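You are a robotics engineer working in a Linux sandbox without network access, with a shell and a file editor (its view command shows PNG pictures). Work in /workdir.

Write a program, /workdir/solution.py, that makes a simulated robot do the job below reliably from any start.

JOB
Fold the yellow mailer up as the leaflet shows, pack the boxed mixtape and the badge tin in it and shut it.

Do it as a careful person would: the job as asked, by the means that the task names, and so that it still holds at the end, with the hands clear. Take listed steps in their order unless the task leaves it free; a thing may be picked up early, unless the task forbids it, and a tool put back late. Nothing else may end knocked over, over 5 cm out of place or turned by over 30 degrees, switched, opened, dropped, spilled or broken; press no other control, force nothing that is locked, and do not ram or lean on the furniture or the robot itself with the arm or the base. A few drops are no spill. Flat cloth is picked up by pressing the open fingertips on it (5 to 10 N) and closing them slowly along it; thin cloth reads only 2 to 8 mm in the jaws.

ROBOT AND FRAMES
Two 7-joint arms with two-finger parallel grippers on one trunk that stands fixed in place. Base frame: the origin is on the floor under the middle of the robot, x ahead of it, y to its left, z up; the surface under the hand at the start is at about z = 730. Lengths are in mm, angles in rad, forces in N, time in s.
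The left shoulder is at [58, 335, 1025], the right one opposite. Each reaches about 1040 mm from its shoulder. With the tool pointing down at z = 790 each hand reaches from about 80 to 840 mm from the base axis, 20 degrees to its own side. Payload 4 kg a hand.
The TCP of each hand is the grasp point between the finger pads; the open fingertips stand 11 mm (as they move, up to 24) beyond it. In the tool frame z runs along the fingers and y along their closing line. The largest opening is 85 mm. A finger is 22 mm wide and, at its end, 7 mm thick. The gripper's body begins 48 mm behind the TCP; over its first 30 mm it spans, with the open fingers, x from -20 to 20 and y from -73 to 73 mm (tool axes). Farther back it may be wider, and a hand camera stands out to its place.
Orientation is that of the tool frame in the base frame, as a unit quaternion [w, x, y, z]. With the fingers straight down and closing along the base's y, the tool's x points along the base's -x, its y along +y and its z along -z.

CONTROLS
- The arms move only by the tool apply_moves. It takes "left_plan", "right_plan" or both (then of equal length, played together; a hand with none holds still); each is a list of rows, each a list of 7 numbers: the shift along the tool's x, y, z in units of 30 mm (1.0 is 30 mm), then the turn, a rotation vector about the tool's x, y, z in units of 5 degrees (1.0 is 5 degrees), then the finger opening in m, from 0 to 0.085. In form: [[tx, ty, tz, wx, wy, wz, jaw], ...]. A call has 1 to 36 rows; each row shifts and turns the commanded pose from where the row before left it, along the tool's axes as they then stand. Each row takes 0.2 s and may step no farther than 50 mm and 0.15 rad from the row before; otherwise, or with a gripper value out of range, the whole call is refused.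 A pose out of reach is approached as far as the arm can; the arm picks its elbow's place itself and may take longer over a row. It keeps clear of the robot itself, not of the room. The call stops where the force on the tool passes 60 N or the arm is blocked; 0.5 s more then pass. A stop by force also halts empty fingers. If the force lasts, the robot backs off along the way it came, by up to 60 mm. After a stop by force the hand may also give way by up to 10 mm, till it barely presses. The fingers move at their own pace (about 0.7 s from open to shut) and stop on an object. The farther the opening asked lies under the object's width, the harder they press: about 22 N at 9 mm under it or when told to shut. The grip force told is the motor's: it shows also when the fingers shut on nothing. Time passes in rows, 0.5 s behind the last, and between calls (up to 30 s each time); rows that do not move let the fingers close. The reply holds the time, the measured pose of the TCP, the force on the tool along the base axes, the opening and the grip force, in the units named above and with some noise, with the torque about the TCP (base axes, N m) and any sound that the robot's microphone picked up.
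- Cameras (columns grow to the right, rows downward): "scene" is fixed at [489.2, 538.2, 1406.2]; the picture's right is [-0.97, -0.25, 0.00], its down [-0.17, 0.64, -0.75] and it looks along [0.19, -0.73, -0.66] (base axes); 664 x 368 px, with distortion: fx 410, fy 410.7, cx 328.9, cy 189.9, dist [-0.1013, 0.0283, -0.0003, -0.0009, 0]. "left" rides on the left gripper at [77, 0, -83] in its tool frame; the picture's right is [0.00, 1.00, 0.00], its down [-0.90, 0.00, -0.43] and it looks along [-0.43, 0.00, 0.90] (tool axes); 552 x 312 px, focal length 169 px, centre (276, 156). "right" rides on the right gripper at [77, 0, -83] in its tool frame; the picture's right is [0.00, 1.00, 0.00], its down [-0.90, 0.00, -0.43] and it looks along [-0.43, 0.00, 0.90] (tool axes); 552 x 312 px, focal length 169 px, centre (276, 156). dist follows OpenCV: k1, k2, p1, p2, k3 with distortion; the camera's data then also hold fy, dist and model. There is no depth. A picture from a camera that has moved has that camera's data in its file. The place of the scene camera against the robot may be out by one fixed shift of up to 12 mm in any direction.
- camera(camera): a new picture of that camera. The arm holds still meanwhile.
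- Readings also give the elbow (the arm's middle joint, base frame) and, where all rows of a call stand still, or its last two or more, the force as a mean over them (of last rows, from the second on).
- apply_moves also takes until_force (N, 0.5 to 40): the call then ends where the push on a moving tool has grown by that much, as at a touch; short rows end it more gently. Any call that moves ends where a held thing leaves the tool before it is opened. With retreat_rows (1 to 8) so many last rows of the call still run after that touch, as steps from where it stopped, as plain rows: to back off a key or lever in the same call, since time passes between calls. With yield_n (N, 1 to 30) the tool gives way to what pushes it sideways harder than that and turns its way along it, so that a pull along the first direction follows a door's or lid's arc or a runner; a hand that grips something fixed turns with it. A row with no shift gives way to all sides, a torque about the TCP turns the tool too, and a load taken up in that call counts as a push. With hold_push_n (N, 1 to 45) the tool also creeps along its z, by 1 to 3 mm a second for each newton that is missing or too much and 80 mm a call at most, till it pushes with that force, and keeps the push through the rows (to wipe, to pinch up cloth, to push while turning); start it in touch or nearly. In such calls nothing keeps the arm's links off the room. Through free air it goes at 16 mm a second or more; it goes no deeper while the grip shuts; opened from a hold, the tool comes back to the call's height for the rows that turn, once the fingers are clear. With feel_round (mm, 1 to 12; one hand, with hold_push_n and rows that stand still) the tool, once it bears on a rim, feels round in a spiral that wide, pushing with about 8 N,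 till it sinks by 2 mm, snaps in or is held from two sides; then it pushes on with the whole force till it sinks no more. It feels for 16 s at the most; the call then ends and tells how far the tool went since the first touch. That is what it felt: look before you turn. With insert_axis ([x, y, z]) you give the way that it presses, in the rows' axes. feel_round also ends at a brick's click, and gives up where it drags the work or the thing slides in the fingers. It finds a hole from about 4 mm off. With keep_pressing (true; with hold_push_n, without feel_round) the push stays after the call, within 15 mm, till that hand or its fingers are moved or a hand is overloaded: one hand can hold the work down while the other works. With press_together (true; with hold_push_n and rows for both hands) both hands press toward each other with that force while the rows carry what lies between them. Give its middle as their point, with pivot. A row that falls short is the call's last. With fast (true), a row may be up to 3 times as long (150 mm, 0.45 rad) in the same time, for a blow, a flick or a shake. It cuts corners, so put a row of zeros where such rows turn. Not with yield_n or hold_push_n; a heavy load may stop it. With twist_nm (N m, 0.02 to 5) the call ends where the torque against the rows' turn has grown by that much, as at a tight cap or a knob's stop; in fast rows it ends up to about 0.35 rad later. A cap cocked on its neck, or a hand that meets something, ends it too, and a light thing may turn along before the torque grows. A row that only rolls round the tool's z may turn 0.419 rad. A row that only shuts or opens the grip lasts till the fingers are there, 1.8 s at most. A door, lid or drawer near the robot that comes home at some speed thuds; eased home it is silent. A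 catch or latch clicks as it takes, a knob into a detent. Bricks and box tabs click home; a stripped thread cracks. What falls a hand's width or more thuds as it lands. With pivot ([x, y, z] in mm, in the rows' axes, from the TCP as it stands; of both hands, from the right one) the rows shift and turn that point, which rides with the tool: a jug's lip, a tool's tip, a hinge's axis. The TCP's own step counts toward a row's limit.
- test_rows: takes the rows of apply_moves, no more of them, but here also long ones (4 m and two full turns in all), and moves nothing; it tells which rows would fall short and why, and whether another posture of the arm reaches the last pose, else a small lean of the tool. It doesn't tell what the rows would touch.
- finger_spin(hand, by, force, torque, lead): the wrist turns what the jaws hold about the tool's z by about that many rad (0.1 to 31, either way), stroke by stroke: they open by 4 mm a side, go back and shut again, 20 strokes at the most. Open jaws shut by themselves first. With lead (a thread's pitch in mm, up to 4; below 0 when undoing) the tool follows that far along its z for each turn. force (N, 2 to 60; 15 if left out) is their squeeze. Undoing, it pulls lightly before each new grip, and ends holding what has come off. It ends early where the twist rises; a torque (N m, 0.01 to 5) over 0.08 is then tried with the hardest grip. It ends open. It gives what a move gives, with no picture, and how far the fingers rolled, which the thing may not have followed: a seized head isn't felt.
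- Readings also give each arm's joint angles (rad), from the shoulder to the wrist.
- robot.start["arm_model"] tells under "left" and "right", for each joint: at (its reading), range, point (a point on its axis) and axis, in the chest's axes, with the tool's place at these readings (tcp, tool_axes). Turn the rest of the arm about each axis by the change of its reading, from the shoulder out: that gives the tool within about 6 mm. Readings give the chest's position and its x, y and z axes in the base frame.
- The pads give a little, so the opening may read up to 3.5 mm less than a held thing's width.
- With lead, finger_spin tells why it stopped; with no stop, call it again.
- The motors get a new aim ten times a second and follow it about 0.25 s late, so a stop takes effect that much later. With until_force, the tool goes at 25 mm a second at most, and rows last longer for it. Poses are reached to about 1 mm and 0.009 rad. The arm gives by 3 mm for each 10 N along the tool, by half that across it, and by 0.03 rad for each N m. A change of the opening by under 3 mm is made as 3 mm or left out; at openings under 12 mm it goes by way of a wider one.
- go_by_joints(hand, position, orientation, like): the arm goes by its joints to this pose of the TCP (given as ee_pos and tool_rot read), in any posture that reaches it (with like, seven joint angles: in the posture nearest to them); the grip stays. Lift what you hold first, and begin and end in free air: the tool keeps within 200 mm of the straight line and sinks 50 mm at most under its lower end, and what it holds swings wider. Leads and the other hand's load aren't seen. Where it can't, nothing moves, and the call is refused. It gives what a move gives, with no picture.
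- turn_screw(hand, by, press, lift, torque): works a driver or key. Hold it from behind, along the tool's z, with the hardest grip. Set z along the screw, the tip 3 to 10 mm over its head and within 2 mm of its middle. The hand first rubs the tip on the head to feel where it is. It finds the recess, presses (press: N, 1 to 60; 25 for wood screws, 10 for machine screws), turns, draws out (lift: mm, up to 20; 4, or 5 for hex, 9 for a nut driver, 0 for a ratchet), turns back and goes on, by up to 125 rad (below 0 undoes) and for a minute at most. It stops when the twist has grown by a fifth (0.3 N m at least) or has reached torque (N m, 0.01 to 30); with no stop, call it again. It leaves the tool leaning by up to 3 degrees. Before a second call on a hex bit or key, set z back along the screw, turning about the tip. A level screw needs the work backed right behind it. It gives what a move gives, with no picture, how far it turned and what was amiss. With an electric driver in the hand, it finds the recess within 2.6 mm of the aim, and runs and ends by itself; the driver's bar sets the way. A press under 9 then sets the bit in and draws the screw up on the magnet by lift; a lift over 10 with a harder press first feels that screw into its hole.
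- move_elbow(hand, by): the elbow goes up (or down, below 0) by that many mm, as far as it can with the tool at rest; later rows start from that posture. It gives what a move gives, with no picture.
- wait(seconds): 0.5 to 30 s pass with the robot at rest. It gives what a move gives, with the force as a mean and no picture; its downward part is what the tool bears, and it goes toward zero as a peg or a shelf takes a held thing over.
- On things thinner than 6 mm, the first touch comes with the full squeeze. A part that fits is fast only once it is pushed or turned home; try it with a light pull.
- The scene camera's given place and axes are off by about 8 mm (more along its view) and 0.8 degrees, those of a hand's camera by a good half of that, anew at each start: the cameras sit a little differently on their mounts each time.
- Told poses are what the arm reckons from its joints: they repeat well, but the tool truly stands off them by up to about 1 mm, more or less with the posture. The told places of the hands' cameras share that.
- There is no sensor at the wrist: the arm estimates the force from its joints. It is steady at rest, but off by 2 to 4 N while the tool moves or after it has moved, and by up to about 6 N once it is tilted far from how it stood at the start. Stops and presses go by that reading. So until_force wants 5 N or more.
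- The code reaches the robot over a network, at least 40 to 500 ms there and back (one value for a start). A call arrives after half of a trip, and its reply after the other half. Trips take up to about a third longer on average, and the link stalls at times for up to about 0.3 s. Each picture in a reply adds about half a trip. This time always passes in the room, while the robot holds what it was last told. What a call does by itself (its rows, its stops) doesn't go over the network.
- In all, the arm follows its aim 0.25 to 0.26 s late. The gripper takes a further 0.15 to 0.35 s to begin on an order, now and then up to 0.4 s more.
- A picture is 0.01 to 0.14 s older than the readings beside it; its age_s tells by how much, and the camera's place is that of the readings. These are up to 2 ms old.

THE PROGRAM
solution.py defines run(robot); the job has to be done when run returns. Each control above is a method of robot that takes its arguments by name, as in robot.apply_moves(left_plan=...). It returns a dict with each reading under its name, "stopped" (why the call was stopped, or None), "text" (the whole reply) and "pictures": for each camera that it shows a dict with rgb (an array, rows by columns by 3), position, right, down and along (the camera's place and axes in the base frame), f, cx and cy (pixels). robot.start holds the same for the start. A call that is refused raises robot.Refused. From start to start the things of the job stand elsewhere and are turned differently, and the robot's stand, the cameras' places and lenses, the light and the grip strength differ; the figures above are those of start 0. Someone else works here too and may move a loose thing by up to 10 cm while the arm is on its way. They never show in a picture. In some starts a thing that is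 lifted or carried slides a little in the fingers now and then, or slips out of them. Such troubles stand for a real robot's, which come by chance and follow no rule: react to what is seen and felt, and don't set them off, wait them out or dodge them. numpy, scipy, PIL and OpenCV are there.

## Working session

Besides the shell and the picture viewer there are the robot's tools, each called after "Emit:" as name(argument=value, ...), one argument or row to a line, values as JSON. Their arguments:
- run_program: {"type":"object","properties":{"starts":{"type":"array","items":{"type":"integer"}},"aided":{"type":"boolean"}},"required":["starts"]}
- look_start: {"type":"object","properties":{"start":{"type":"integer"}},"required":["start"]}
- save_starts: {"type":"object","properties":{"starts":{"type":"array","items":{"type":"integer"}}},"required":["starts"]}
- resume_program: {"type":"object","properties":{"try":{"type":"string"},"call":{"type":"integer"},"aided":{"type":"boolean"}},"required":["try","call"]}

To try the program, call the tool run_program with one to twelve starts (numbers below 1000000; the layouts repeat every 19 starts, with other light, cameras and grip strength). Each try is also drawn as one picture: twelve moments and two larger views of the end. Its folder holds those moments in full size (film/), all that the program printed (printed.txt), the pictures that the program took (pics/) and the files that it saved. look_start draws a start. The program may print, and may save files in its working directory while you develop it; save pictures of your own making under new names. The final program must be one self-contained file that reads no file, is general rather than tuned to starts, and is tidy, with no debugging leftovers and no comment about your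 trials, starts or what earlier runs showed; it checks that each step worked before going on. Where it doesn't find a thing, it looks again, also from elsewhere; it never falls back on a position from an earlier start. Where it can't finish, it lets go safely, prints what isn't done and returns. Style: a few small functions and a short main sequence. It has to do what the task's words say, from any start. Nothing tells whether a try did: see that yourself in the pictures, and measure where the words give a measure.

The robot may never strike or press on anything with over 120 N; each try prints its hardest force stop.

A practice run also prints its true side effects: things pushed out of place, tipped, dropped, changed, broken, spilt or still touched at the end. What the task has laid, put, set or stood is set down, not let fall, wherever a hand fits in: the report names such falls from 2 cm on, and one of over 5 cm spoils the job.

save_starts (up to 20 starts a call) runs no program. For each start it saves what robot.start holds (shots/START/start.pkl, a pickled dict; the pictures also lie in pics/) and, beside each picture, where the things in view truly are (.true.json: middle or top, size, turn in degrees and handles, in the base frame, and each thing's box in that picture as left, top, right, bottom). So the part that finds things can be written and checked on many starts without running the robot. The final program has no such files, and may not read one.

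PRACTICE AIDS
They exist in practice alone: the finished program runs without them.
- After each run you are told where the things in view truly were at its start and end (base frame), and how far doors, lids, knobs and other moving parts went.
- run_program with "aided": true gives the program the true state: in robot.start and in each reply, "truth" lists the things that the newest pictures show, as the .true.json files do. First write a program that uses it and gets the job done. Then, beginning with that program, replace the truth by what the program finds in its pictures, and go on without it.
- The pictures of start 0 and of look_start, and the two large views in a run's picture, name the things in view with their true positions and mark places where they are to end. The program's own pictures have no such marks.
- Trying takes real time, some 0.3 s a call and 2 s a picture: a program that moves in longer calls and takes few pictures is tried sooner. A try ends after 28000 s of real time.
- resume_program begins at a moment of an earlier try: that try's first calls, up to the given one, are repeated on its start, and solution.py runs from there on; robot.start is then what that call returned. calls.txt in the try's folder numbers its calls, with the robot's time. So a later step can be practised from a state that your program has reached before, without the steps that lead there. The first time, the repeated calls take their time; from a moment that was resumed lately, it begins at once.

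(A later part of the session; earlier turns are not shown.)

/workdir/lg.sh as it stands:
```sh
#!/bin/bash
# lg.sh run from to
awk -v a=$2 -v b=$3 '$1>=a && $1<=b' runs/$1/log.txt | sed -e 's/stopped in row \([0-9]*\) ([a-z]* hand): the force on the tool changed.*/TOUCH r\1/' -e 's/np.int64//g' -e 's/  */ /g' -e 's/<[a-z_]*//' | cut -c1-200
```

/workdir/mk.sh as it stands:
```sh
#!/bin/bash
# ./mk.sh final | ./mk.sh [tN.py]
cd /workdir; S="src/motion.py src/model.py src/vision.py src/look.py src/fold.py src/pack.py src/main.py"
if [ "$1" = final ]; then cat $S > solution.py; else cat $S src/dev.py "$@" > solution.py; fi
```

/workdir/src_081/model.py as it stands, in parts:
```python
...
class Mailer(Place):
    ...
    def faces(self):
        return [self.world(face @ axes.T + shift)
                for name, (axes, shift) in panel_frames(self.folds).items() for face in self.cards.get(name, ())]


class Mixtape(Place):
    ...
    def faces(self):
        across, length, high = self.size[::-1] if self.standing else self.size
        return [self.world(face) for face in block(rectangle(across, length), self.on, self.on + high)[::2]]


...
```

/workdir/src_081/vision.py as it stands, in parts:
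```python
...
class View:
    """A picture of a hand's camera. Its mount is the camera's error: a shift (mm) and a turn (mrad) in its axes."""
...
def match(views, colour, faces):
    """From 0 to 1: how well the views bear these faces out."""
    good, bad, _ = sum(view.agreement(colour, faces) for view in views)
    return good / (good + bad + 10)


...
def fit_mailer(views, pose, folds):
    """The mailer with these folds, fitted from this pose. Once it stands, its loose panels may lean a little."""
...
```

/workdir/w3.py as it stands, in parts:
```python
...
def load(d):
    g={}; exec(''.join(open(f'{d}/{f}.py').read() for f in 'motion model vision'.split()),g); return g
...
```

```bash
cd /workdir; grep -h "BOX" runs/06[45]_*/log.txt runs/08?_*/log.txt | wc -l; grep "BOX" runs/06[45]_*/log.txt runs/08?_*/log.txt | grep -E "m0\.9[0-6]|None" | sed -e 's/  */ /g' -e 's/runs.//' -e 's/.log.txt//' | cut -c1-210; ./lg.sh 081_start408 50 57; grep -h "BOX inspect<fold_ears" runs/08?_*/log.txt | grep -o "'back': [0-9]*" | sort | uniq -c
```

```text
814
065_start220:46 BOX inspect<fold_back_wall [512. -2.5 -3.8] moved [-1.1 -1.9 -3.6] m0.969 err [ 0.6 -0.5 -0.3] {'back': 87, 'LBe': -24, 'Lwing': 9}
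065_start220:62 BOX inspect<fold_ears [517.5 -6.3 -0.6] moved [ 0. -0.1 -0.1] m0.946 err [ 0.1 -0.3 -0.5] {'front': 83, 'RBe': 89, 'RFe': 91}
065_start220:140 BOX inspect<packed [571.7 -7.1 -7.7] moved [13.6 -7. -7.1] m0.961 err [-0.4 -1.4 0.3] 
065_start220:146 BOX inspect<pack [572.1 -5.5 -7.8] moved [ 0.4 1.5 -0.1] m0.964 err [-0.9 -0.5 0. ] {'Lwing': 13}
065_start220:151 BOX inspect<pack [571.6 -5.9 -7.6] moved [-0.5 -0.4 0.1] m0.966 err [-1.4 -0.9 0.2] 
065_start220:182 BOX inspect<fold_tuck [573.2 -7. -7.9] moved [ 0.9 -1. -0.1] m0.955 err [-0.8 -1. -0.1] {'tuck flap': 70}
065_start220:191 BOX inspect<fold_wing [574.9 -6.7 -7.6] moved [1.7 0.3 0.3] m0.953 err [-0.9 -0.7 -0. ] {'Lwing': 92}
065_start220:200 BOX inspect<fold_wing [577.7 -7.5 -7.7] moved [ 2.8 -0.8 -0.1] m0.962 err [-0.3 -0.7 0.1] {'Rwing': 91}
065_start220:205 BOX inspect<shut_lid [578.2 -8. -7.8] moved [ 0.6 -0.5 -0.1] m0.966 err [ 0.2 -1.1 0. ] 
065_start222:46 BOX inspect<fold_back_wall [509.4 -3.1 -3.5] moved [-3.5 -2.4 -3.4] m0.964 err [-0.2 -0.3 -0.4] {'back': 87, 'LBe': -23, 'Lwing': 9}
065_start222:62 BOX inspect<fold_ears [513.9 -6.6 -0.5] moved [ 0.2 -0.6 0.1] m0.955 err [ 0.2 -0.3 0.2] {'front': 84, 'RBe': 88, 'RFe': 92}
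065_start222:194 BOX inspect<fold_tuck [553.5 -0.3 0.1] moved [-0.3 -0.6 -0.1] m0.960 err [-1.3 -0.1 0.1] {'tuck flap': 70}
065_start222:203 BOX inspect<fold_wing [554.3 -0.5 0.1] moved [ 0.8 -0.2 -0.1] m0.950 err [-1.6 -0.2 0.1] {'Lwing': 88}
065_start222:212 BOX inspect<fold_wing [554.8 -1.1 -0.1] moved [ 0.5 -0.6 -0.2] m0.955 err [-1.5 -0.3 0.1] {'Rwing': 89}
065_start222:217 BOX inspect<shut_lid [554.7 -1.2 -0.2] moved [-0.1 -0.1 -0.1] m0.959 err [-1.5 -0.2 -0.1] 
065_start301:62 BOX inspect<fold_ears [518.5 -4.9 -1. ] moved [ 0.2 -0.2 -0. ] m0.950 err [ 0.2 1.1 -0. ] {'back': 80, 'front': 83, 'RBe': 90, 'RFe': 91}
065_start301:181 BOX inspect<fold_tuck [557.4 -0.3 1.3] moved [1. 0.3 0.3] m0.949 err [-1.7 0.9 0.2] {'tuck flap': 69}
065_start301:190 BOX inspect<fold_wing [558.5 -0.7 1.3] moved [ 1.1 -0.4 0.1] m0.951 err [-1.3 0.3 0.2] {'Lwing': 90}
065_start301:200 BOX inspect<fold_wing [560.3 1.4 1.4] moved [1.8 2. 0.1] m0.951 err [-1.6 0.6 0.3] {'Rwing': 92}
065_start301:205 BOX inspect<shut_lid [560.1 1.2 1.4] moved [-0.2 -0.1 0. ] m0.953 err [-1.6 0.2 0.3] 
065_start302:46 BOX inspect<fold_back_wall [508.9 -0.9 -3.2] moved [-2.7 -1.2 -3.1] m0.965 err [-0.1 0.1 0.1] {'back': 87, 'LBe': -23, 'Lwing': 9}
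065_start302:62 BOX inspect<fold_ears [514.2 -5.3 -0.4] moved [ 0.5 -0.6 0.1] m0.959 err [-0.5 -1.5 0.4] {'back': 80, 'front': 83, 'RBe': 88, 'RFe': 92}
065_start302:196 BOX inspect<fold_tuck [553.3 -1.7 0.7] moved [-1. -1. 0.] m0.960 err [-1.6 -0.4 0.1] {'tuck flap': 71}
065_start302:205 BOX inspect<fold_wing [553.9 -1.5 0.8] moved [0.6 0.2 0.1] m0.963 err [-2. -0.4 0.1] {'Lwing': 89}
065_start302:214 BOX inspect<fold_wing [554.6 -0.1 0.5] moved [ 0.7 1.4 -0.3] m0.956 err [-1.7 -0.4 0.3] {'Rwing': 88}
065_start302:219 BOX inspect<shut_lid [555.1 -0.4 0.3] moved [ 0.5 -0.3 -0.2] m0.953 err [-1.2 -0.7 -0. ] 
065_start303:62 BOX inspect<fold_ears [515. -5.1 -0.1] moved [-0.1 0.1 0.1] m0.952 err [-0.4 -0.8 0.2] {'back': 81, 'front': 83, 'RBe': 90, 'RFe': 90}
065_start303:189 BOX inspect<fold_tuck [556.3 -1.6 0.3] moved [-0.1 -1.1 -0. ] m0.967 err [-1.4 0.3 0.1] {'tuck flap': 69}
065_start303:198 BOX inspect<fold_wing [559.4 -2.6 3.7] moved [ 3.2 -0.9 3.4] m0.940 err [-0.9 0.4 0.1] {'Lwing': 89}
065_start303:207 BOX inspect<fold_wing [560.4 -1.5 1. ] moved [ 0.9 1.1 -2.8] m0.930 err [-1.3 0.1 0.1] {'Rwing': 89}
065_start303:212 BOX inspect<shut_lid [560.7 -1.2 0.9] moved [ 0.3 0.2 -0. ] m0.932 err [-1.1 0.2 -0.1] {'back': 90}
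065_start304:62 BOX inspect<fold_ears [515.2 -5.8 -0.6] moved [ 0.4 -0.8 0.2] m0.955 err [-0.5 -0. 0.1] {'back': 80, 'front': 83, 'RBe': 89, 'RFe': 92}
065_start304:108 BOX inspect<fold_tray [517.5 -3.6 -1.2] moved [-1.4 -0.6 -0.1] m0.968 err [-0.4 1.2 -0.2] {'Lwing': 1, 'Louter': 89}
065_start304:178 BOX inspect<fold_tuck [554.6 -0. -0.2] moved [-0.6 -0.6 -0.2] m0.967 err [-2.5 1.3 -0.2] {'tuck flap': 69}
065_start304:187 BOX inspect<fold_wing [556.5 -0.5 -0. ] moved [ 1.9 -0.5 0.2] m0.962 err [-1.6 0.8 0. ] {'Lwing': 89}
065_start304:196 BOX inspect<fold_wing [558.2 -0.7 0.4] moved [ 1.7 -0.2 0.4] m0.967 err [-2.7 1. -0.2] {'Rwing': 92}
065_start304:201 BOX inspect<shut_lid [558.9 -0.9 0.3] moved [ 0.7 -0.2 -0.1] m0.968 err [-1.8 0.8 -0.4] {'back': 90}
065_start305:46 BOX inspect<fold_back_wall [511.2 -0.6 -2.8] moved [-3.2 -1.3 -3.1] m0.963 err [1. 1.2 0. ] {'back': 87, 'LBe': -23, 'Lwing': 9}
065_start305:62 BOX inspect<fold_ears [516.6 -5.4 0.2] moved [ 0.4 -0.4 0. ] m0.927 err [ 1.2 -0.1 -0.1] {'back': 79, 'front': 84, 'RBe': 89, 'RFe': 91}
065_start305:102 BOX inspect<fold_side_wall [519.1 -1.6 -0.2] moved [ 1.4 1.2 -0.2] m0.965 err [ 0.6 0.4 -0. ] {'Linner': 87, 'Lwall top': 92}
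065_start305:176 BOX inspect<fold_tuck [559.2 -0.4 1.3] moved [ 0.8 -0.3 0.3] m0.960 err [0.1 0.6 0.2] {'tuck flap': 69}
065_start305:185 BOX inspect<fold_wing [558.5 -0.1 1.4] moved [-0.7 0.3 0.1] m0.954 err [-0.6 0.2 0.4] {'Lwing': 89}
065_start305:194 BOX inspect<fold_wing [561.2 -0.7 1.3] moved [ 2.7 -0.6 -0.1] m0.957 err [-0.7 0.3 0.2] {'Rwing': 90}
065_start305:199 BOX inspect<shut_lid [561.2 -0.8 1. ] moved [ 0. -0.1 -0.3] m0.955 err [-0.5 0.2 -0.2] 
065_start306:62 BOX inspect<fold_ears [515.7 -5.4 -1.2] moved [ 0.6 -0.4 -0. ] m0.954 err [ 0. 0.6 -0. ] {'back': 82, 'front': 85, 'RBe': 89, 'RFe': 93}
065_start306:207 BOX inspect<fold_wing [550.5 -1.1 -0.7] moved [ 0.1 0.1 -1. ] m0.962 err [-2.3 0.6 -0.1] {'Rwing': 91}
065_start306:212 BOX inspect<shut_lid [550.8 -1.7 -0.9] moved [ 0.3 -0.7 -0.2] m0.969 err [-1.9 -0.3 -0.4] {'back': 90}
065_start307:46 BOX inspect<fold_back_wall [509.6 -0.8 -3.5] moved [-3.2 -1.7 -3.1] m0.965 err [0.2 1.2 0. ] {'back': 87, 'LBe': -23, 'Lwing': 8}
065_start307:62 BOX inspect<fold_ears [513.7 -2.8 -1.3] moved [0.6 0.3 0. ] m0.952 err [ 0. 1.2 -0.2] {'back': 81, 'front': 85, 'RBe': 91, 'RFe': 93}
065_start307:102 BOX inspect<fold_side_wall [516.3 -0.4 -1. ] moved [ 1.3 1.4 -0.3] m0.963 err [-0.3 1. -0.2] {'LBe': 89, 'Linner': 87, 'Lwall top': 92}
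065_start307:106 BOX inspect<fold_tray [516.1 -0.9 -1. ] moved [-0.2 -0.5 -0.1] m0.967 err [-0.3 1. -0.2] {'LFe': 89, 'Louter': 89}
065_start307:113 BOX inspect<slide_tray [556.3 -0.5 -0.4] moved [-0.3 -0.5 -0.3] m0.965 err [-1.4 1. -0.1] 
065_start307:118 BOX inspect<pack [556.2 -0.2 -0.4] moved [-0.1 0.4 -0.1] m0.942 err [-1.2 1.5 -0.1] 
065_start307:134 BOX inspect<packed [555.5 0.1 -0. ] moved [-0.7 0.2 0.4] m0.950 err [-1.2 1.3 -0.1] 
065_start307:176 BOX inspect<fold_tuck [555.3 -1.6 -0.1] moved [-0.4 -1.1 -0. ] m0.959 err [-1.6 1.2 -0.1] {'tuck flap': 70}
065_start307:185 BOX inspect<fold_wing [556. -1.3 -0. ] moved [0.7 0.3 0.1] m0.958 err [-1.2 1. 0. ] {'Lwing': 92}
065_start307:194 BOX inspect<fold_wing [556.3 -1.5 -0.1] moved [ 0.3 -0.2 -0.1] m0.957 err [-1.1 1.3 0.1] {'Rwing': 91}
065_start307:199 BOX inspect<shut_lid [556.3 -1.6 -0.1] moved [ 0. -0.1 0. ] m0.958 err [-1. 0.6 0. ] 
065_start308:46 BOX inspect<fold_back_wall [509.5 -2.4 -3.2] moved [-2.9 -2.3 -3.1] m0.967 err [ 0.3 -0.4 0.1] {'back': 87, 'LBe': -23, 'Lwing': 8}
065_start308:62 BOX inspect<fold_ears [514.6 -6.2 -0.2] moved [-0.2 -0.8 0.1] m0.932 err [ 0.9 -0.2 -0.2] {'back': 79, 'front': 85, 'RBe': 90, 'RFe': 91}
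065_start308:140 BOX inspect<pack [562. -2.8 -2.3] moved [-0.1 0.5 0. ] m0.968 err [-1.4 0.2 -0.4] 
065_start308:145 BOX inspect<pack [562.1 -2.7 -2. ] moved [0.1 0.1 0.4] m0.963 err [-1.2 0.4 0.1] 
065_start308:176 BOX inspect<fold_tuck [562.9 -3.1 -2.6] moved [ 0.4 -0.1 -0.1] m0.955 err [-1.2 0.1 -0.4] {'tuck flap': 70}
065_start308:185 BOX inspect<fold_wing [565.1 -4. -1.5] moved [ 2.3 -0.9 1.1] m0.951 err [-1.5 0.1 -0.1] {'Lwing': 90}
065_start308:194 BOX inspect<fold_wing [566.5 -4.4 -3.2] moved [ 1.4 -0.4 -1.7] m0.945 err [-1.5 -0.4 0.1] {'Rwing': 92}
065_start308:199 BOX inspect<shut_lid [567. -4.7 -3.3] moved [ 0.4 -0.3 -0.1] m0.949 err [-1. -0.7 0. ] {'back': 90}
065_start309:46 BOX inspect<fold_back_wall [509.9 0.5 -3.2] moved [-2.6 -0.6 -3.3] m0.954 err [0.1 0.5 0.1] {'back': 88, 'LBe': -24, 'Lwing': 9}
065_start309:62 BOX inspect<fold_ears [514.6 -2.8 -0.5] moved [ 0.3 -0.6 0. ] m0.955 err [-0.1 0.5 0.2] {'front': 85, 'RBe': 91, 'RFe': 93}
065_start309:189 BOX inspect<fold_tuck [556.8 -0.3 0.6] moved [-0.1 -0. 0.2] m0.965 err [-1.6 1. -0.2] {'tuck flap': 72}
065_start309:198 BOX inspect<fold_wing [556.4 -0.8 1.8] moved [-0.4 -0.5 1.2] m0.949 err [-1.7 0.5 0.1] {'Lwing': 89}
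065_start309:207 BOX inspect<fold_wing [559.1 0.7 -1.6] moved [ 2.7 1.5 -3.4] m0.934 err [-1.9 0.7 0.2] {'Rwing': 91, 'tuck flap': 68}
065_start309:212 BOX inspect<shut_lid [559.2 0.3 -1.8] moved [ 0.1 -0.4 -0.2] m0.937 err [-1.8 0.1 -0.1] {'back': 90}
065_start310:46 BOX inspect<fold_back_wall [510.3 -2.9 -3.1] moved [-1.8 -1.3 -3.2] m0.963 err [-0.3 0.9 -0.1] {'back': 88, 'LBe': -24, 'Lwing': 9}
065_start310:62 BOX inspect<fold_ears [516.2 -6.3 -0.5] moved [-0.2 -0.2 -0.1] m0.938 err [-0.4 0.3 -0.3] {'back': 80, 'front': 84, 'RBe': 89, 'RFe': 92}
065_start310:188 BOX inspect<fold_tuck [556. -0.2 -0.4] moved [ 0.4 0.3 -0. ] m0.958 err [-1.3 0.4 -0.1] {'tuck flap': 72}
065_start310:197 BOX inspect<fold_wing [556.7 -1.1 -0.4] moved [ 0.7 -0.9 0. ] m0.957 err [-1.2 0. 0.1] {'Lwing': 89, 'tuck flap': 69}
065_start310:206 BOX inspect<fold_wing [558.1 -1.1 -0.5] moved [ 1.3 -0. -0.2] m0.950 err [-1.1 0.3 -0. ] {'Rwing': 89}
065_start310:211 BOX inspect<shut_lid [557.8 -0.7 -0.7] moved [-0.3 0.4 -0.2] m0.952 err [-1.5 0.8 -0.2] 
080_start220:62 BOX inspect<fold_ears [514.6 -4.9 -1.6] moved [ 0.2 -0.6 -0. ] m0.938 err [ 0.3 -0.4 0. ] {'back': 80, 'front': 84, 'RBe': 89, 'RFe': 92}
080_start220:182 BOX inspect<fold_tuck [558.8 0.1 -0.7] moved [ 0.8 -0.5 0.1] m0.964 err [-0.3 -0.5 -0.1] {'tuck flap': 71}
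080_start220:191 BOX inspect<fold_wing [559.9 -0.1 -0.8] moved [ 1.1 -0.2 -0. ] m0.959 err [-0.2 -0.5 -0.1] {'Lwing': 90}
080_start220:200 BOX inspect<fold_wing [563.4 -0.3 -1.2] moved [ 3.5 -0.1 -0.4] m0.961 err [ 0. -0.3 -0.3] {'Rwing': 88}
080_start220:205 BOX inspect<shut_lid [564. -1.1 -1.3] moved [ 0.7 -0.8 -0.1] m0.965 err [ 0.6 -1.1 -0.4] 
080_start308:46 BOX inspect<fold_back_wall [509.9 -2.7 -3.2] moved [-2.4 -1.7 -3.1] m0.963 err [ 0.3 -0.7 -0.1] {'back': 87, 'LBe': -24, 'Lwing': 9}
080_start308:62 BOX inspect<fold_ears [515.7 -6.3 0.2] moved [ 0.7 -0.8 0.1] m0.945 err [ 1.1 -0.2 -0. ] {'back': 80, 'front': 84, 'RBe': 88, 'RFe': 92}
080_start308:178 BOX inspect<fold_tuck [557.7 0.5 -0.6] moved [ 1.8 -1.1 -0.1] m0.954 err [-1.2 0.1 -0.1] {'tuck flap': 69}
080_start308:187 BOX inspect<fold_wing [559.5 -0.5 1. ] moved [ 1.9 -1. 1.6] m0.951 err [-1.4 0.2 -0.1] {'Lwing': 89}
080_start308:196 BOX inspect<fold_wing [560.5 0. -0.5] moved [ 1. 0.6 -1.6] m0.941 err [-1.5 -0.3 0.1] {'Rwing': 89}
080_start308:201 BOX inspect<shut_lid [560.9 -0.4 -0.7] moved [ 0.3 -0.5 -0.2] m0.944 err [-1.4 -0.7 -0.2] {'back': 90}
080_start311:46 BOX inspect<fold_back_wall [510.4 -4.9 -3.1] moved [-3. -2. -3.1] m0.962 err [-0.8 -0.1 -0.3] {'back': 87, 'LBe': -23, 'Lwing': 9}
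080_start311:62 BOX inspect<fold_ears [516. -7.1 -0.3] moved [ 0.4 -0.2 -0. ] m0.961 err [-0.7 0.4 -0. ] {'back': 81, 'front': 82, 'RBe': 88, 'RFe': 92}
080_start311:108 BOX inspect<fold_side_wall [515.9 -3.4 1.4] moved [ 1.5 0.8 -0.2] m0.958 err [-1.4 -0.4 -0. ] {'Linner': 87, 'Lwall top': 93}
080_start311:112 BOX inspect<fold_tray [515.3 -3.6 1.9] moved [-0.6 -0.2 0.5] m0.961 err [-1.1 -0.2 0.4] {'LFe': 89, 'Lwing': 2, 'Louter': 89}
080_start311:119 BOX inspect<slide_tray [555.4 -0.1 0.2] moved [-1.4 -0.1 0.2] m0.950 err [-2.3 -0.1 0.4] 
080_start311:124 BOX inspect<pack [555.5 -0.1 -0.2] moved [ 0.1 -0. -0.4] m0.931 err [-2.1 -0.2 -0. ] 
080_start311:140 BOX inspect<seat [554.9 0.4 0.1] moved [-0.6 0.5 0.3] m0.928 err [-2.4 -0.6 0.2] 
080_start311:146 BOX inspect<pack [554.7 0.6 0.5] moved [-0.2 0.2 0.4] m0.962 err [-2.4 -0.4 0.5] 
080_start311:173 BOX inspect<pack [554.7 0.2 0.4] moved [ 0. -1.1 0.2] m0.963 err [-2.5 -0.6 0.4] 
080_start311:182 BOX inspect<fold_tuck [553.1 -0.4 1. ] moved [-1.5 -0.5 0.6] m0.958 err [-2.2 -0.1 0.1] {'tuck flap': 71}
080_start311:191 BOX inspect<fold_wing [554.4 -0.4 1.7] moved [1.3 0. 0.7] m0.953 err [-2.2 0.1 0.3] {'Lwing': 88}
080_start311:200 BOX inspect<fold_wing [555. -0.4 1.3] moved [ 0.6 -0. -0.4] m0.944 err [-2.3 -0.1 0.4] {'Rwing': 89}
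080_start311:205 BOX inspect<shut_lid [555.2 -0.4 0.9] moved [ 0.2 0. -0.4] m0.939 err [-2.1 -0.4 -0.1] {'back': 90}
080_start312:46 BOX inspect<fold_back_wall [509.6 -2. -2.8] moved [-2.7 -1.7 -2.9] m0.966 err [-0.6 1.4 -0.1] {'back': 87, 'LBe': -23, 'Lwing': 9}
080_start312:62 BOX inspect<fold_ears [515.8 -5.7 0.2] moved [ 0.1 -0.5 0. ] m0.942 err [0.2 1.4 0. ] {'back': 80, 'front': 84, 'RBe': 90, 'RFe': 92}
080_start312:176 BOX inspect<fold_tuck [552.3 0.2 0.8] moved [-2.4 -0.2 0.4] m0.964 err [-1.3 1.8 0. ] {'tuck flap': 72}
080_start312:185 BOX inspect<fold_wing [553.5 -0.5 0.7] moved [ 1.1 -0.8 -0.1] m0.966 err [-1.9 0.8 -0.1] {'Lwing': 92}
080_start312:194 BOX inspect<fold_wing [553.9 -0.4 0.3] moved [ 0.4 0.1 -0.4] m0.957 err [-2.3 1. -0.2] {'Rwing': 90}
080_start312:199 BOX inspect<shut_lid [554.5 -1.9 0.3] moved [ 0.6 -1.4 -0. ] m0.958 err [-1.8 -0.4 -0.1] {'back': 90}
080_start313:62 BOX inspect<fold_ears [517. -7.7 -0.4] moved [ 0.7 -0.5 -0.1] m0.932 err [ 0.2 -1.7 -0.3] {'back': 80, 'front': 83, 'RBe': 89, 'RFe': 91}
080_start313:176 BOX inspect<fold_tuck [558. -0.7 0.6] moved [ 0.3 -0.9 0. ] m0.955 err [-0.8 -1.1 0. ] {'tuck flap': 69}
080_start313:185 BOX inspect<fold_wing [559.6 -0.5 0.8] moved [1.6 0.2 0.2] m0.948 err [-0.8 -1.2 -0. ] {'Lwing': 90}
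080_start313:194 BOX inspect<fold_wing [562.2 -0.7 0.5] moved [ 2.6 -0.2 -0.3] m0.949 err [-0.6 -1.3 -0. ] {'Rwing': 87}
080_start313:199 BOX inspect<shut_lid [562.4 -0.5 0.3] moved [ 0.2 0.2 -0.2] m0.939 err [-0.3 -1. -0.3] 
080_start314:62 BOX inspect<fold_ears [513.6 -8.2 -0.2] moved [ 0.2 -0.2 0. ] m0.953 err [ 0.9 -0.1 -0.1] {'front': 85, 'RBe': 90, 'RFe': 91}
080_start314:187 BOX inspect<fold_tuck [559.8 -0.8 -0. ] moved [ 1.9 -1.3 0.2] m0.964 err [-0.3 0.2 -0. ] {'tuck flap': 68}
080_start314:196 BOX inspect<fold_wing [561.1 -0.7 0.1] moved [1.3 0.1 0.1] m0.964 err [-0.8 0. 0. ] {'Lwing': 94}
080_start314:205 BOX inspect<fold_wing [565.6 -0.8 0.1] moved [ 4.5 -0.1 0.1] m0.967 err [-1. -0.1 -0.1] {'Rwing': 89}
080_start315:62 BOX inspect<fold_ears [513.9 -4.7 -0.5] moved [ 0.4 -0. 0.1] m0.938 err [ 0.2 -0.1 0.2] {'back': 80, 'front': 85, 'RBe': 88, 'RFe': 92}
080_start317:46 BOX inspect<fold_back_wall [510.7 -1.2 -3.3] moved [-3.1 -1.2 -3.5] m0.962 err [ 0.5 -0.2 -0.1] {'back': 87, 'LBe': -23, 'Lwing': 9}
080_start317:62 BOX inspect<fold_ears [515. -2.6 -0.9] moved [ 0.3 -0.3 0. ] m0.942 err [ 0.4 0.5 -0. ] {'back': 80, 'front': 85, 'RBe': 90, 'RFe': 92}
080_start317:183 BOX inspect<fold_tuck [557.5 -0.5 0.2] moved [ 0.3 -0.9 0.2] m0.959 err [-1.1 0.2 -0.1] {'tuck flap': 69}
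080_start317:192 BOX inspect<fold_wing [559.7 -0.4 0.3] moved [2.2 0.1 0.1] m0.956 err [-0.9 0. -0. ] {'Lwing': 91}
080_start317:201 BOX inspect<fold_wing [560.5 0. 0. ] moved [ 0.8 0.4 -0.3] m0.945 err [-0.9 -0. -0.2] {'Rwing': 89}
080_start317:206 BOX inspect<shut_lid [560.5 -0.7 -0.1] moved [ 0. -0.7 -0.1] m0.945 err [-1.2 -0.7 -0.1] {'back': 90}
080_start318:62 BOX inspect<fold_ears [517.3 -6.5 -1.2] moved [ 0. -0.3 0.1] m0.951 err [-0.4 -0.4 -0.1] {'back': 80, 'front': 82, 'RBe': 88, 'RFe': 91}
080_start318:181 BOX inspect<fold_tuck [556.5 -0.8 -0. ] moved [ 0. -1.1 -0.1] m0.962 err [-1.3 -0.1 -0.1] {'tuck flap': 70}
080_start318:190 BOX inspect<fold_wing [556.4 -0.7 0.3] moved [-0.1 0.2 0.4] m0.950 err [-1.2 -0.7 0.1] {'Lwing': 89}
080_start318:199 BOX inspect<fold_wing [556.5 -1. -0.3] moved [ 0.1 -0.4 -0.6] m0.952 err [-1.1 -0.7 -0.1] {'Rwing': 89}
080_start318:204 BOX inspect<shut_lid [556.5 -0.7 -0.4] moved [-0. 0.3 -0.1] m0.961 err [-1.1 -0.5 -0.2] {'back': 90}
080_start319:62 BOX inspect<fold_ears [518.2 -3.8 -0.1] moved [ 0.6 -0.3 -0. ] m0.945 err [ 0.9 1.2 -0.2] {'back': 80, 'front': 84, 'RBe': 89, 'RFe': 92}
080_start319:113 BOX inspect<slide_tray [557.5 -0.4 0.4] moved [ 0.4 -0.4 0.3] m0.948 err [-0.9 1.3 0.2] 
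080_start319:118 BOX inspect<pack [557.3 -0. 0.3] moved [-0.2 0.4 -0.1] m0.913 err [-1.1 1.9 0.1] 
080_start319:132 BOX inspect<seat [557.2 0. 0.4] moved [-0.1 0. 0.1] m0.913 err [-1.1 1.7 -0.1] 
080_start319:153 BOX inspect<seat [556.6 0.4 0.3] moved [-0.6 0.4 -0.1] m0.909 err [-1.8 2.1 -0.5] 
080_start319:159 BOX inspect<pack [557.5 -0.3 0.9] moved [ 0.9 -0.7 0.5] m0.958 err [-0.9 1.3 0. ] 
080_start319:197 BOX inspect<pack [557.7 -0.3 0.8] moved [ 0.1 0.2 -0.2] m0.956 err [-0.9 1.5 -0.1] 
080_start319:206 BOX inspect<fold_tuck [557.4 -0.9 0.9] moved [-0.4 -0.6 0.1] m0.969 err [-1. 2.2 0. ] {'tuck flap': 69}
080_start319:215 BOX inspect<fold_wing [557.6 -1.3 1.1] moved [ 0.2 -0.4 0.2] m0.961 err [-0.5 1.5 -0. ] {'Lwing': 87}
080_start319:224 BOX inspect<fold_wing [558.4 2.4 1.5] moved [0.8 3.7 0.4] m0.966 err [-1. 1.6 0.1] {'Rwing': 91}
080_start319:229 BOX inspect<shut_lid [558. 2.3 1.4] moved [-0.4 -0.1 -0.1] m0.964 err [-1.4 1.5 -0. ] {'back': 90}
080_start321:62 BOX inspect<fold_ears [513.3 -4.1 -0.4] moved [ 0.4 -0.3 0.1] m0.956 err [-0.4 -0.3 0.3] {'back': 81, 'front': 84, 'RBe': 88, 'RFe': 93}
080_start321:214 BOX inspect<fold_tuck [553.5 -0.8 0. ] moved [-1.9 -1.6 0.4] m0.964 err [-1.6 0.2 0. ] {'tuck flap': 70}
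080_start321:223 BOX inspect<fold_wing [555.1 -0.6 0.4] moved [1.6 0.2 0.4] m0.959 err [-1.6 0.3 0.2] {'Lwing': 89}
080_start321:232 BOX inspect<fold_wing [556.9 -0.9 0.4] moved [ 1.8 -0.3 -0.1] m0.964 err [-1.8 0.5 0.1] {'Rwing': 93}
080_start321:237 BOX inspect<shut_lid [557.2 -1.7 0.2] moved [ 0.3 -0.8 -0.1] m0.969 err [-1.5 -0.3 -0.1] {'back': 90, 'RBe': 90}
081_start315:63 BOX inspect<fold_ears [511.2 -3.8 -1.2] moved [ 0.2 -0.4 0.2] m0.957 err [-1.5 0.2 -0. ] {'back': 81, 'front': 85, 'RBe': 87, 'RFe': 94}
081_start315:196 BOX inspect<fold_tuck [555.6 -0.5 -0.5] moved [ 0.7 -0.4 -0.2] m0.964 err [-1.5 0.6 -0.1] {'tuck flap': 68}
081_start315:208 BOX inspect<fold_wing [556.4 -0.1 -0.4] moved [0.7 0.4 0.1] m0.959 err [-1.3 0.9 -0.2] {'Lwing': 89}
081_start315:220 BOX inspect<fold_wing [559.2 -0. -0.6] moved [ 2.8 0.1 -0.1] m0.956 err [-1.2 1.3 -0.3] {'Rwing': 89}
081_start315:225 BOX inspect<shut_lid [558.7 -0.7 -0.7] moved [-0.5 -0.7 -0.1] m0.958 err [-2. 0.7 -0.3] {'back': 90}
081_start316:65 BOX inspect<fold_ears [517.3 -5.8 0.4] moved [ 0.1 -0.2 0.1] m0.956 err [1. 0.2 0.3] {'front': 83, 'RBe': 89, 'RFe': 91}
081_start316:128 BOX inspect<pack [557. -0.8 -0.4] moved [ 0.1 0.3 -0. ] m0.969 err [-0.3 0.9 -0.1] {'back': 90}
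081_start316:199 BOX inspect<fold_tuck [556.7 -1.9 0.2] moved [ 0.1 -0.4 0.4] m0.959 err [ 0.1 0.1 -0.1] {'tuck flap': 70}
081_start316:211 BOX inspect<fold_wing [559.7 -1.4 0.8] moved [3. 0.5 0.6] m0.952 err [-0.2 0.2 0.2] {'Lwing': 90}
081_start316:223 BOX inspect<fold_wing [561.3 -1.6 0.2] moved [ 1.7 -0.2 -0.6] m0.940 err [0.2 0.4 0.2] {'Rwing': 90}
081_start316:228 BOX inspect<shut_lid [560.9 -1.2 0.2] moved [-0.5 0.4 0. ] m0.935 err [-0.6 0.8 0. ] 
081_start400:47 BOX inspect<fold_back_wall [510.1 -0.6 -3.2] moved [-3.2 -1.9 -3.5] m0.964 err [0.1 0.4 0.1] {'back': 87, 'LBe': -24, 'Lwing': 9}
081_start400:63 BOX inspect<fold_ears [516.6 -2.7 -0.1] moved [ 0.4 0.1 -0.1] m0.948 err [ 0.3 1.3 -0.2] {'back': 81, 'front': 83, 'RBe': 90, 'RFe': 92}
081_start400:107 BOX inspect<fold_side_wall [519.2 0.7 -0.5] moved [ 1.7 2.3 -0.3] m0.968 err [0.4 0.9 0. ] {'Linner': 87, 'Louter': 89, 'Lwall top': 92}
081_start400:185 BOX inspect<fold_tuck [557.6 -1.1 0.1] moved [ 0.6 -0.4 -0.2] m0.956 err [-1.3 0.9 0.1] {'tuck flap': 70}
081_start400:197 BOX inspect<fold_wing [558.3 -1.1 0.2] moved [ 0.7 -0.1 0.1] m0.945 err [-1.1 0.6 -0. ] {'Lwing': 89}
081_start400:209 BOX inspect<fold_wing [560.1 2. 0.6] moved [1.9 3.1 0.4] m0.951 err [-1. 0.6 0. ] {'Rwing': 90}
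081_start400:214 BOX inspect<shut_lid [560.3 2.6 0.5] moved [ 0.1 0.7 -0.1] m0.949 err [-1. 1.3 -0. ] {'back': 90}
081_start401:63 BOX inspect<fold_ears [517.1 -7. -0.8] moved [ 0.3 -0.2 0.1] m0.948 err [0.5 0. 0.1] {'front': 84, 'RBe': 88, 'RFe': 92}
081_start401:220 BOX inspect<fold_wing [557.6 -0.6 -0. ] moved [ 2.3 -0. 0.3] m0.957 err [-1. 0.1 -0.3] {'Lwing': 88}
081_start401:232 BOX inspect<fold_wing [559.4 -0.5 -0.2] moved [ 1.8 0.1 -0.2] m0.965 err [-1.2 0.4 -0.5] {'Rwing': 90}
081_start401:237 BOX inspect<shut_lid [559.5 0.4 -0.3] moved [ 0.1 0.9 -0. ] m0.969 err [-1.2 1.3 -0.4] {'back': 90}
081_start402:47 BOX inspect<fold_back_wall [507.9 -2.9 -4. ] moved [-4.2 -1.7 -3.7] m0.968 err [-2.1 -1.9 -0.2] {'back': 87, 'LBe': -23, 'Lwing': 9}
081_start402:63 BOX inspect<fold_ears [512.2 -4.2 -1.7] moved [-0.8 -0.1 0.1] m0.940 err [-1.8 -0.7 0.1] {'back': 80, 'front': 81, 'RBe': 89, 'RFe': 91}
081_start402:127 BOX inspect<slide_tray [557. 0.3 -0.1] moved [ 2. 0.3 -0. ] m0.963 err [-2.1 -1.4 -0.1] 
081_start402:132 BOX inspect<pack [556.6 0.6 -0.4] moved [-0.4 0.2 -0.3] m0.939 err [-2.7 -1. -0.1] 
081_start402:148 BOX inspect<seat [556.5 1.7 -0.3] moved [-0.2 1.1 0.1] m0.939 err [-2.3 -0.4 -0.4] 
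081_start402:181 BOX inspect<pack [555.9 0.8 -0. ] moved [ 0.1 1.2 -0. ] m0.969 err [-2.2 -1.2 -0. ] 
081_start402:192 BOX inspect<fold_tuck [555. 0.2 0.6] moved [-0.9 -0.6 0.6] m0.957 err [-2.8 -0.9 0. ] {'tuck flap': 71}
081_start402:204 BOX inspect<fold_wing [558.5 -0.9 3.1] moved [ 3.5 -1.1 2.5] m0.947 err [-1.9 -0.8 0. ] {'Lwing': 91, 'tuck flap': 68}
081_start402:216 BOX inspect<fold_wing [564.9 -0.5 -0.2] moved [ 6.4 0.4 -3.3] m0.942 err [-2.5 -1.4 -0. ] {'Rwing': 89}
081_start402:221 BOX inspect<shut_lid [564.4 -0.6 -0.5] moved [-0.5 -0.2 -0.3] m0.940 err [-2.9 -1.7 -0.4] {'back': 90}
081_start403:63 BOX inspect<fold_ears [515.1 -7.2 -1.1] moved [ 0.3 0. -0.1] m0.947 err [ 0.4 -0.1 0.1] {'front': 84, 'RBe': 88, 'RFe': 91}
081_start403:130 BOX inspect<pack [558. 0.4 0.1] moved [ 0. 0.8 -0.1] m0.969 err [-0.8 0.6 -0. ] 
081_start403:197 BOX inspect<fold_tuck [557.5 0.8 0.8] moved [-0.3 -0.6 0.4] m0.956 err [-0.9 0.1 -0. ] {'tuck flap': 69}
081_start403:209 BOX inspect<fold_wing [558.4 -0.3 1.5] moved [ 0.9 -1.2 0.7] m0.944 err [-1.2 -0.4 0.2] {'Lwing': 90}
081_start403:221 BOX inspect<fold_wing [561.3 0.4 1.2] moved [ 2.9 0.7 -0.3] m0.933 err [-0.8 -0.4 0.2] {'Rwing': 88}
081_start403:226 BOX inspect<shut_lid [561.2 1.4 0.9] moved [-0.1 1.1 -0.3] m0.929 err [-1.1 0.7 -0.1] 
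081_start404:47 BOX inspect<fold_back_wall [510.2 -1.2 -3.6] moved [-2.1 -1.4 -3.6] m0.958 err [-0.4 -0.2 -0.2] {'back': 88, 'LBe': -24, 'Lwing': 9}
081_start404:63 BOX inspect<fold_ears [515.9 -4.2 -1.1] moved [-0. -0.8 0.1] m0.950 err [ 0.3 -0.1 -0.2] {'back': 80, 'front': 84, 'RBe': 90, 'RFe': 91}
081_start404:111 BOX inspect<fold_tray [518.6 -2.3 -1.9] moved [-0.4 -0.2 -0. ] m0.967 err [-0.3 0.4 -0.2] {'LFe': 89}
081_start404:196 BOX inspect<fold_tuck [555. -0.2 -0.5] moved [-0.4 0.2 -0.3] m0.957 err [-1.6 0.1 -0.3] {'tuck flap': 70}
081_start404:208 BOX inspect<fold_wing [556. -0.1 -0.5] moved [1. 0. 0.1] m0.958 err [-1.4 -0.1 -0.3] {'Lwing': 92}
081_start404:220 BOX inspect<fold_wing [557.8 0.2 -0.8] moved [ 1.8 0.3 -0.3] m0.954 err [-1.3 0.3 -0.2] {'Rwing': 89}
081_start404:225 BOX inspect<shut_lid [558.1 0.1 -0.8] moved [ 0.3 -0.1 -0.1] m0.952 err [-1.2 0.3 -0.1] 
081_start405:47 BOX inspect<fold_back_wall [509.8 -4.1 -2.1] moved [-4.8 -3. -2.9] m0.965 err [ 1. -0.1 0.1] {'back': 87, 'LBe': -22, 'Lwing': 8}
081_start405:63 BOX inspect<fold_ears [514.4 -9.1 1.1] moved [ 0.3 -0.5 -0. ] m0.941 err [ 0.7 -1. 0.1] {'back': 80, 'front': 84, 'RBe': 90, 'RFe': 92}
081_start405:204 BOX inspect<fold_tuck [556.7 -0.9 1.1] moved [-0.4 -0.8 0.6] m0.966 err [-0.7 -0.6 0.2] {'tuck flap': 71}
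081_start405:216 BOX inspect<fold_wing [558.5 -1.6 1.3] moved [ 1.8 -0.7 0.2] m0.954 err [-0.9 -0.7 -0. ] {'Lwing': 92}
081_start405:228 BOX inspect<fold_wing [558.9 -1.2 1. ] moved [ 0.4 0.4 -0.3] m0.952 err [-0.5 -0.2 0.2] {'Rwing': 90}
081_start405:233 BOX inspect<shut_lid [558.9 -1.6 0.8] moved [ 0. -0.4 -0.2] m0.949 err [-0.4 -0.6 -0.1] {'back': 90}
081_start406:63 BOX inspect<fold_ears [516.4 -6.1 -0.7] moved [ 0. -0.6 -0. ] m0.957 err [-0.3 0.2 -0. ] {'front': 84, 'RBe': 90, 'RFe': 93}
081_start406:125 BOX inspect<slide_tray [554.9 0.2 0.1] moved [-1.7 0.2 0. ] m0.957 err [-1.2 1. 0. ] 
081_start406:130 BOX inspect<pack [554.7 1.1 -0. ] moved [-0.2 0.9 -0.1] m0.937 err [-1.6 2. 0.1] 
081_start406:146 BOX inspect<seat [553.6 2.2 0.4] moved [-1.1 1.1 0.4] m0.931 err [-1.7 1.4 0. ] {'Rwall top': 95}
081_start406:152 BOX inspect<pack [553.7 1.6 0.5] moved [ 0.1 -0.6 0.1] m0.965 err [-1.6 1. 0.2] 
081_start406:179 BOX inspect<pack [554.2 0.6 0.4] moved [-0.1 0.1 0. ] m0.969 err [-1.5 0.5 0.2] 
081_start406:190 BOX inspect<fold_tuck [553.9 0.4 0.7] moved [-0.3 -0.2 0.3] m0.965 err [-1.2 0.7 0.1] {'tuck flap': 70}
081_start406:202 BOX inspect<fold_wing [556.1 1. 0.6] moved [ 2.2 0.6 -0.1] m0.952 err [-1.8 0.8 0. ] {'Lwing': 92}
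081_start406:214 BOX inspect<fold_wing [558.4 0.6 0.5] moved [ 2.3 -0.3 -0.1] m0.951 err [-1.5 1. -0.1] {'Rwing': 90}
081_start406:219 BOX inspect<shut_lid [558.3 0.5 0.5] moved [-0.1 -0.2 -0. ] m0.953 err [-1.4 0.7 -0.3] 
081_start407:63 BOX inspect<fold_ears [514.3 -5. -0.1] moved [ 0.3 -0.1 0.1] m0.939 err [ 0.6 0.8 -0. ] {'back': 80, 'front': 84, 'RBe': 89, 'RFe': 91}
081_start407:186 BOX inspect<fold_tuck [557.3 0.1 0. ] moved [-0.8 -0.2 0.3] m0.959 err [-0.8 0.4 0. ] {'tuck flap': 69}
081_start407:198 BOX inspect<fold_wing [559.6 0.2 0.4] moved [2.3 0. 0.4] m0.947 err [-0.7 0.1 0.2] {'Lwing': 88}
081_start407:210 BOX inspect<fold_wing [561.5 0.4 0.4] moved [1.9 0.3 0. ] m0.948 err [-0.9 0.4 0.2] {'Rwing': 91}
081_start407:215 BOX inspect<shut_lid [561.4 0. 0.2] moved [-0.2 -0.4 -0.2] m0.946 err [-1.1 -0. 0. ] 
081_start408:47 BOX inspect<fold_back_wall [509.6 -2.8 -3.6] moved [-2.5 -2. -3.9] m0.965 err [-0.6 -0.6 0.3] {'back': 87, 'LBe': -24, 'Lwing': 9}
081_start408:63 BOX inspect<fold_ears [514.7 -6.3 -0.3] moved [ 0.7 0. -0.1] m0.932 err [ 0.1 -0. -0. ] {'back': 80, 'front': 84, 'RBe': 88, 'RFe': 92}
081_start408:191 BOX inspect<fold_tuck [555. -0.8 1.8] moved [-0.2 -0.4 0.4] m0.962 err [-1.6 0.3 0.3] {'tuck flap': 69}
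081_start408:203 BOX inspect<fold_wing [555.9 0.1 2. ] moved [0.9 0.9 0.2] m0.958 err [-1.5 0.7 0.1] {'Lwing': 89}
081_start408:215 BOX inspect<fold_wing [558.4 -0.5 2. ] moved [ 2.5 -0.6 0. ] m0.950 err [-1.2 0.1 0.1] {'Rwing': 90}
081_start408:220 BOX inspect<shut_lid [558.4 -0.2 1.9] moved [ 0. 0.3 -0.2] m0.949 err [-1.3 0.5 0.1] 
081_start409:47 BOX inspect<fold_back_wall [511.8 -2.7 -3.1] moved [-2.2 -2.4 -2.7] m0.961 err [ 2. -0.3 -0.3] {'back': 87, 'LBe': -22, 'Lwing': 8}
081_start409:63 BOX inspect<fold_ears [515.8 -6. -0.5] moved [-0.4 0.2 -0.4] m0.943 err [ 1.1 -0.4 0.2] {'back': 80, 'front': 85, 'RBe': 91, 'RFe': 91}
081_start409:108 BOX inspect<fold_side_wall [518.7 -3.6 -1.2] moved [ 1.1 1.5 -0.2] m0.968 err [ 2. -0.7 -0.2] {'Linner': 87, 'Lwall top': 92}
081_start409:112 BOX inspect<fold_tray [517.6 -2.9 -1.5] moved [-1. 0.8 -0.3] m0.965 err [ 1.6 0.5 -0.4] {'Lwing': -1, 'Louter': 89}
081_start409:197 BOX inspect<fold_tuck [560.5 0.6 -1. ] moved [ 0.9 -0.1 -0.1] m0.962 err [ 0.1 0.3 -0.2] {'tuck flap': 72}
081_start409:209 BOX inspect<fold_wing [560.6 0.1 -0.4] moved [ 0.1 -0.5 0.6] m0.959 err [ 0.3 0.2 -0.2] {'Lwing': 92}
081_start409:221 BOX inspect<fold_wing [561.5 0.9 -1.6] moved [ 0.9 0.7 -1.2] m0.950 err [-0.1 0. 0.3] {'Rwing': 91, 'tuck flap': 69}
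081_start409:226 BOX inspect<shut_lid [564.2 1.5 -2.2] moved [ 2.7 0.6 -0.6] m0.952 err [ 1.2 -0.3 -0.5] {'back': 90}
50 82s fold_front_wall l z17 w0.0 F[0 0 0] r z-29 w0.0 F[-2 2 1] 
51 84s fold_front_wall l z7 w0.0 F[-2 0 2] r z-29 w0.0 F[-2 2 1] TOUCH r4
52 85s fold_front_wall l z7 w0.0 F[-6 5 32] r z-29 w0.0 F[-2 2 1] 
53 89s fold_front_wall l z7 w0.0 F[-2 0 32] r z21 w0.0 F[-13 -3 20] 
54 93s fold_front_wall l z7 w0.0 F[-2 0 32] r z15 w0.0 F[-3 2 8] 
55 96s fold_front_wall l z7 w0.0 F[-2 0 32] r z91 w0.0 F[-2 1 -2] 
56 100s inspect l z7 w0.0 F[-2 0 32] r z206 w0.0 F[ 0 0 -1] 
57 BOX inspect [514. -6.3 -0.1] moved [ 4.4 -3.5 3.5] m0.980 err [-0.6 0.1 0.2] {'back': 83, 'front': 89, 'LFe': -33, 'RBe': -26}
     14 'back': 80
      4 'back': 81
```

```bash
cd /workdir; cat > w6.py <<'E'
import pickle,glob,re,numpy as np
exec(''.join(open(f'src/{f}.py').read() for f in 'motion model vision'.split()))
out=[]
for d in sorted(glob.glob('runs/08[01]_*')):
    ST={int(l.split(' ',1)[0]):l.split(' ',1)[1] for l in open(d+'/states.txt')}
    for l in open(d+'/log.txt'):
        m=re.match(r'(\d+) +BOX (\S+).* m(0\.\d+)',l)
        if m and float(m[3])<0.945:
            n=int(m[1]); fs=glob.glob(f'{d}/snap_{n-1:03d}_*inspect*')+glob.glob(f'{d}/snap_{n:03d}_*')
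            V=[View(p,p['mount']) for p in (pickle.load(open(f,'rb')) for f in fs)]
            pose,folds=eval(ST[n])['box']; s=fit_mailer(V,pose,folds)
            out.append((round(float(match(V,'yellow',s.faces())),3),m[3],d[5:],n,m[2][8:]))
for o in sorted(out)[:8]: print(o)
print(len(out))
E
python w6.py
```

```text
(0.946, '0.931', '081_start406', 146, 'seat')
(0.992, '0.939', '081_start402', 148, 'seat')
(0.995, '0.942', '080_start312', 62, 'fold_ears')
(0.997, '0.932', '080_start313', 62, 'fold_ears')
(0.997, '0.938', '080_start220', 62, 'fold_ears')
(0.997, '0.939', '081_start407', 63, 'fold_ears')
(0.997, '0.940', '081_start402', 63, 'fold_ears')
(0.997, '0.942', '080_start317', 62, 'fold_ears')
31
```

```bash
cd /workdir; ./mk.sh final; cp solution.py final_b.py; grep -c "pickle" solution.py; md5sum solution.py
```

```text
0
ec970d82b249aa97e522bf0fc6c287db  solution.py
```

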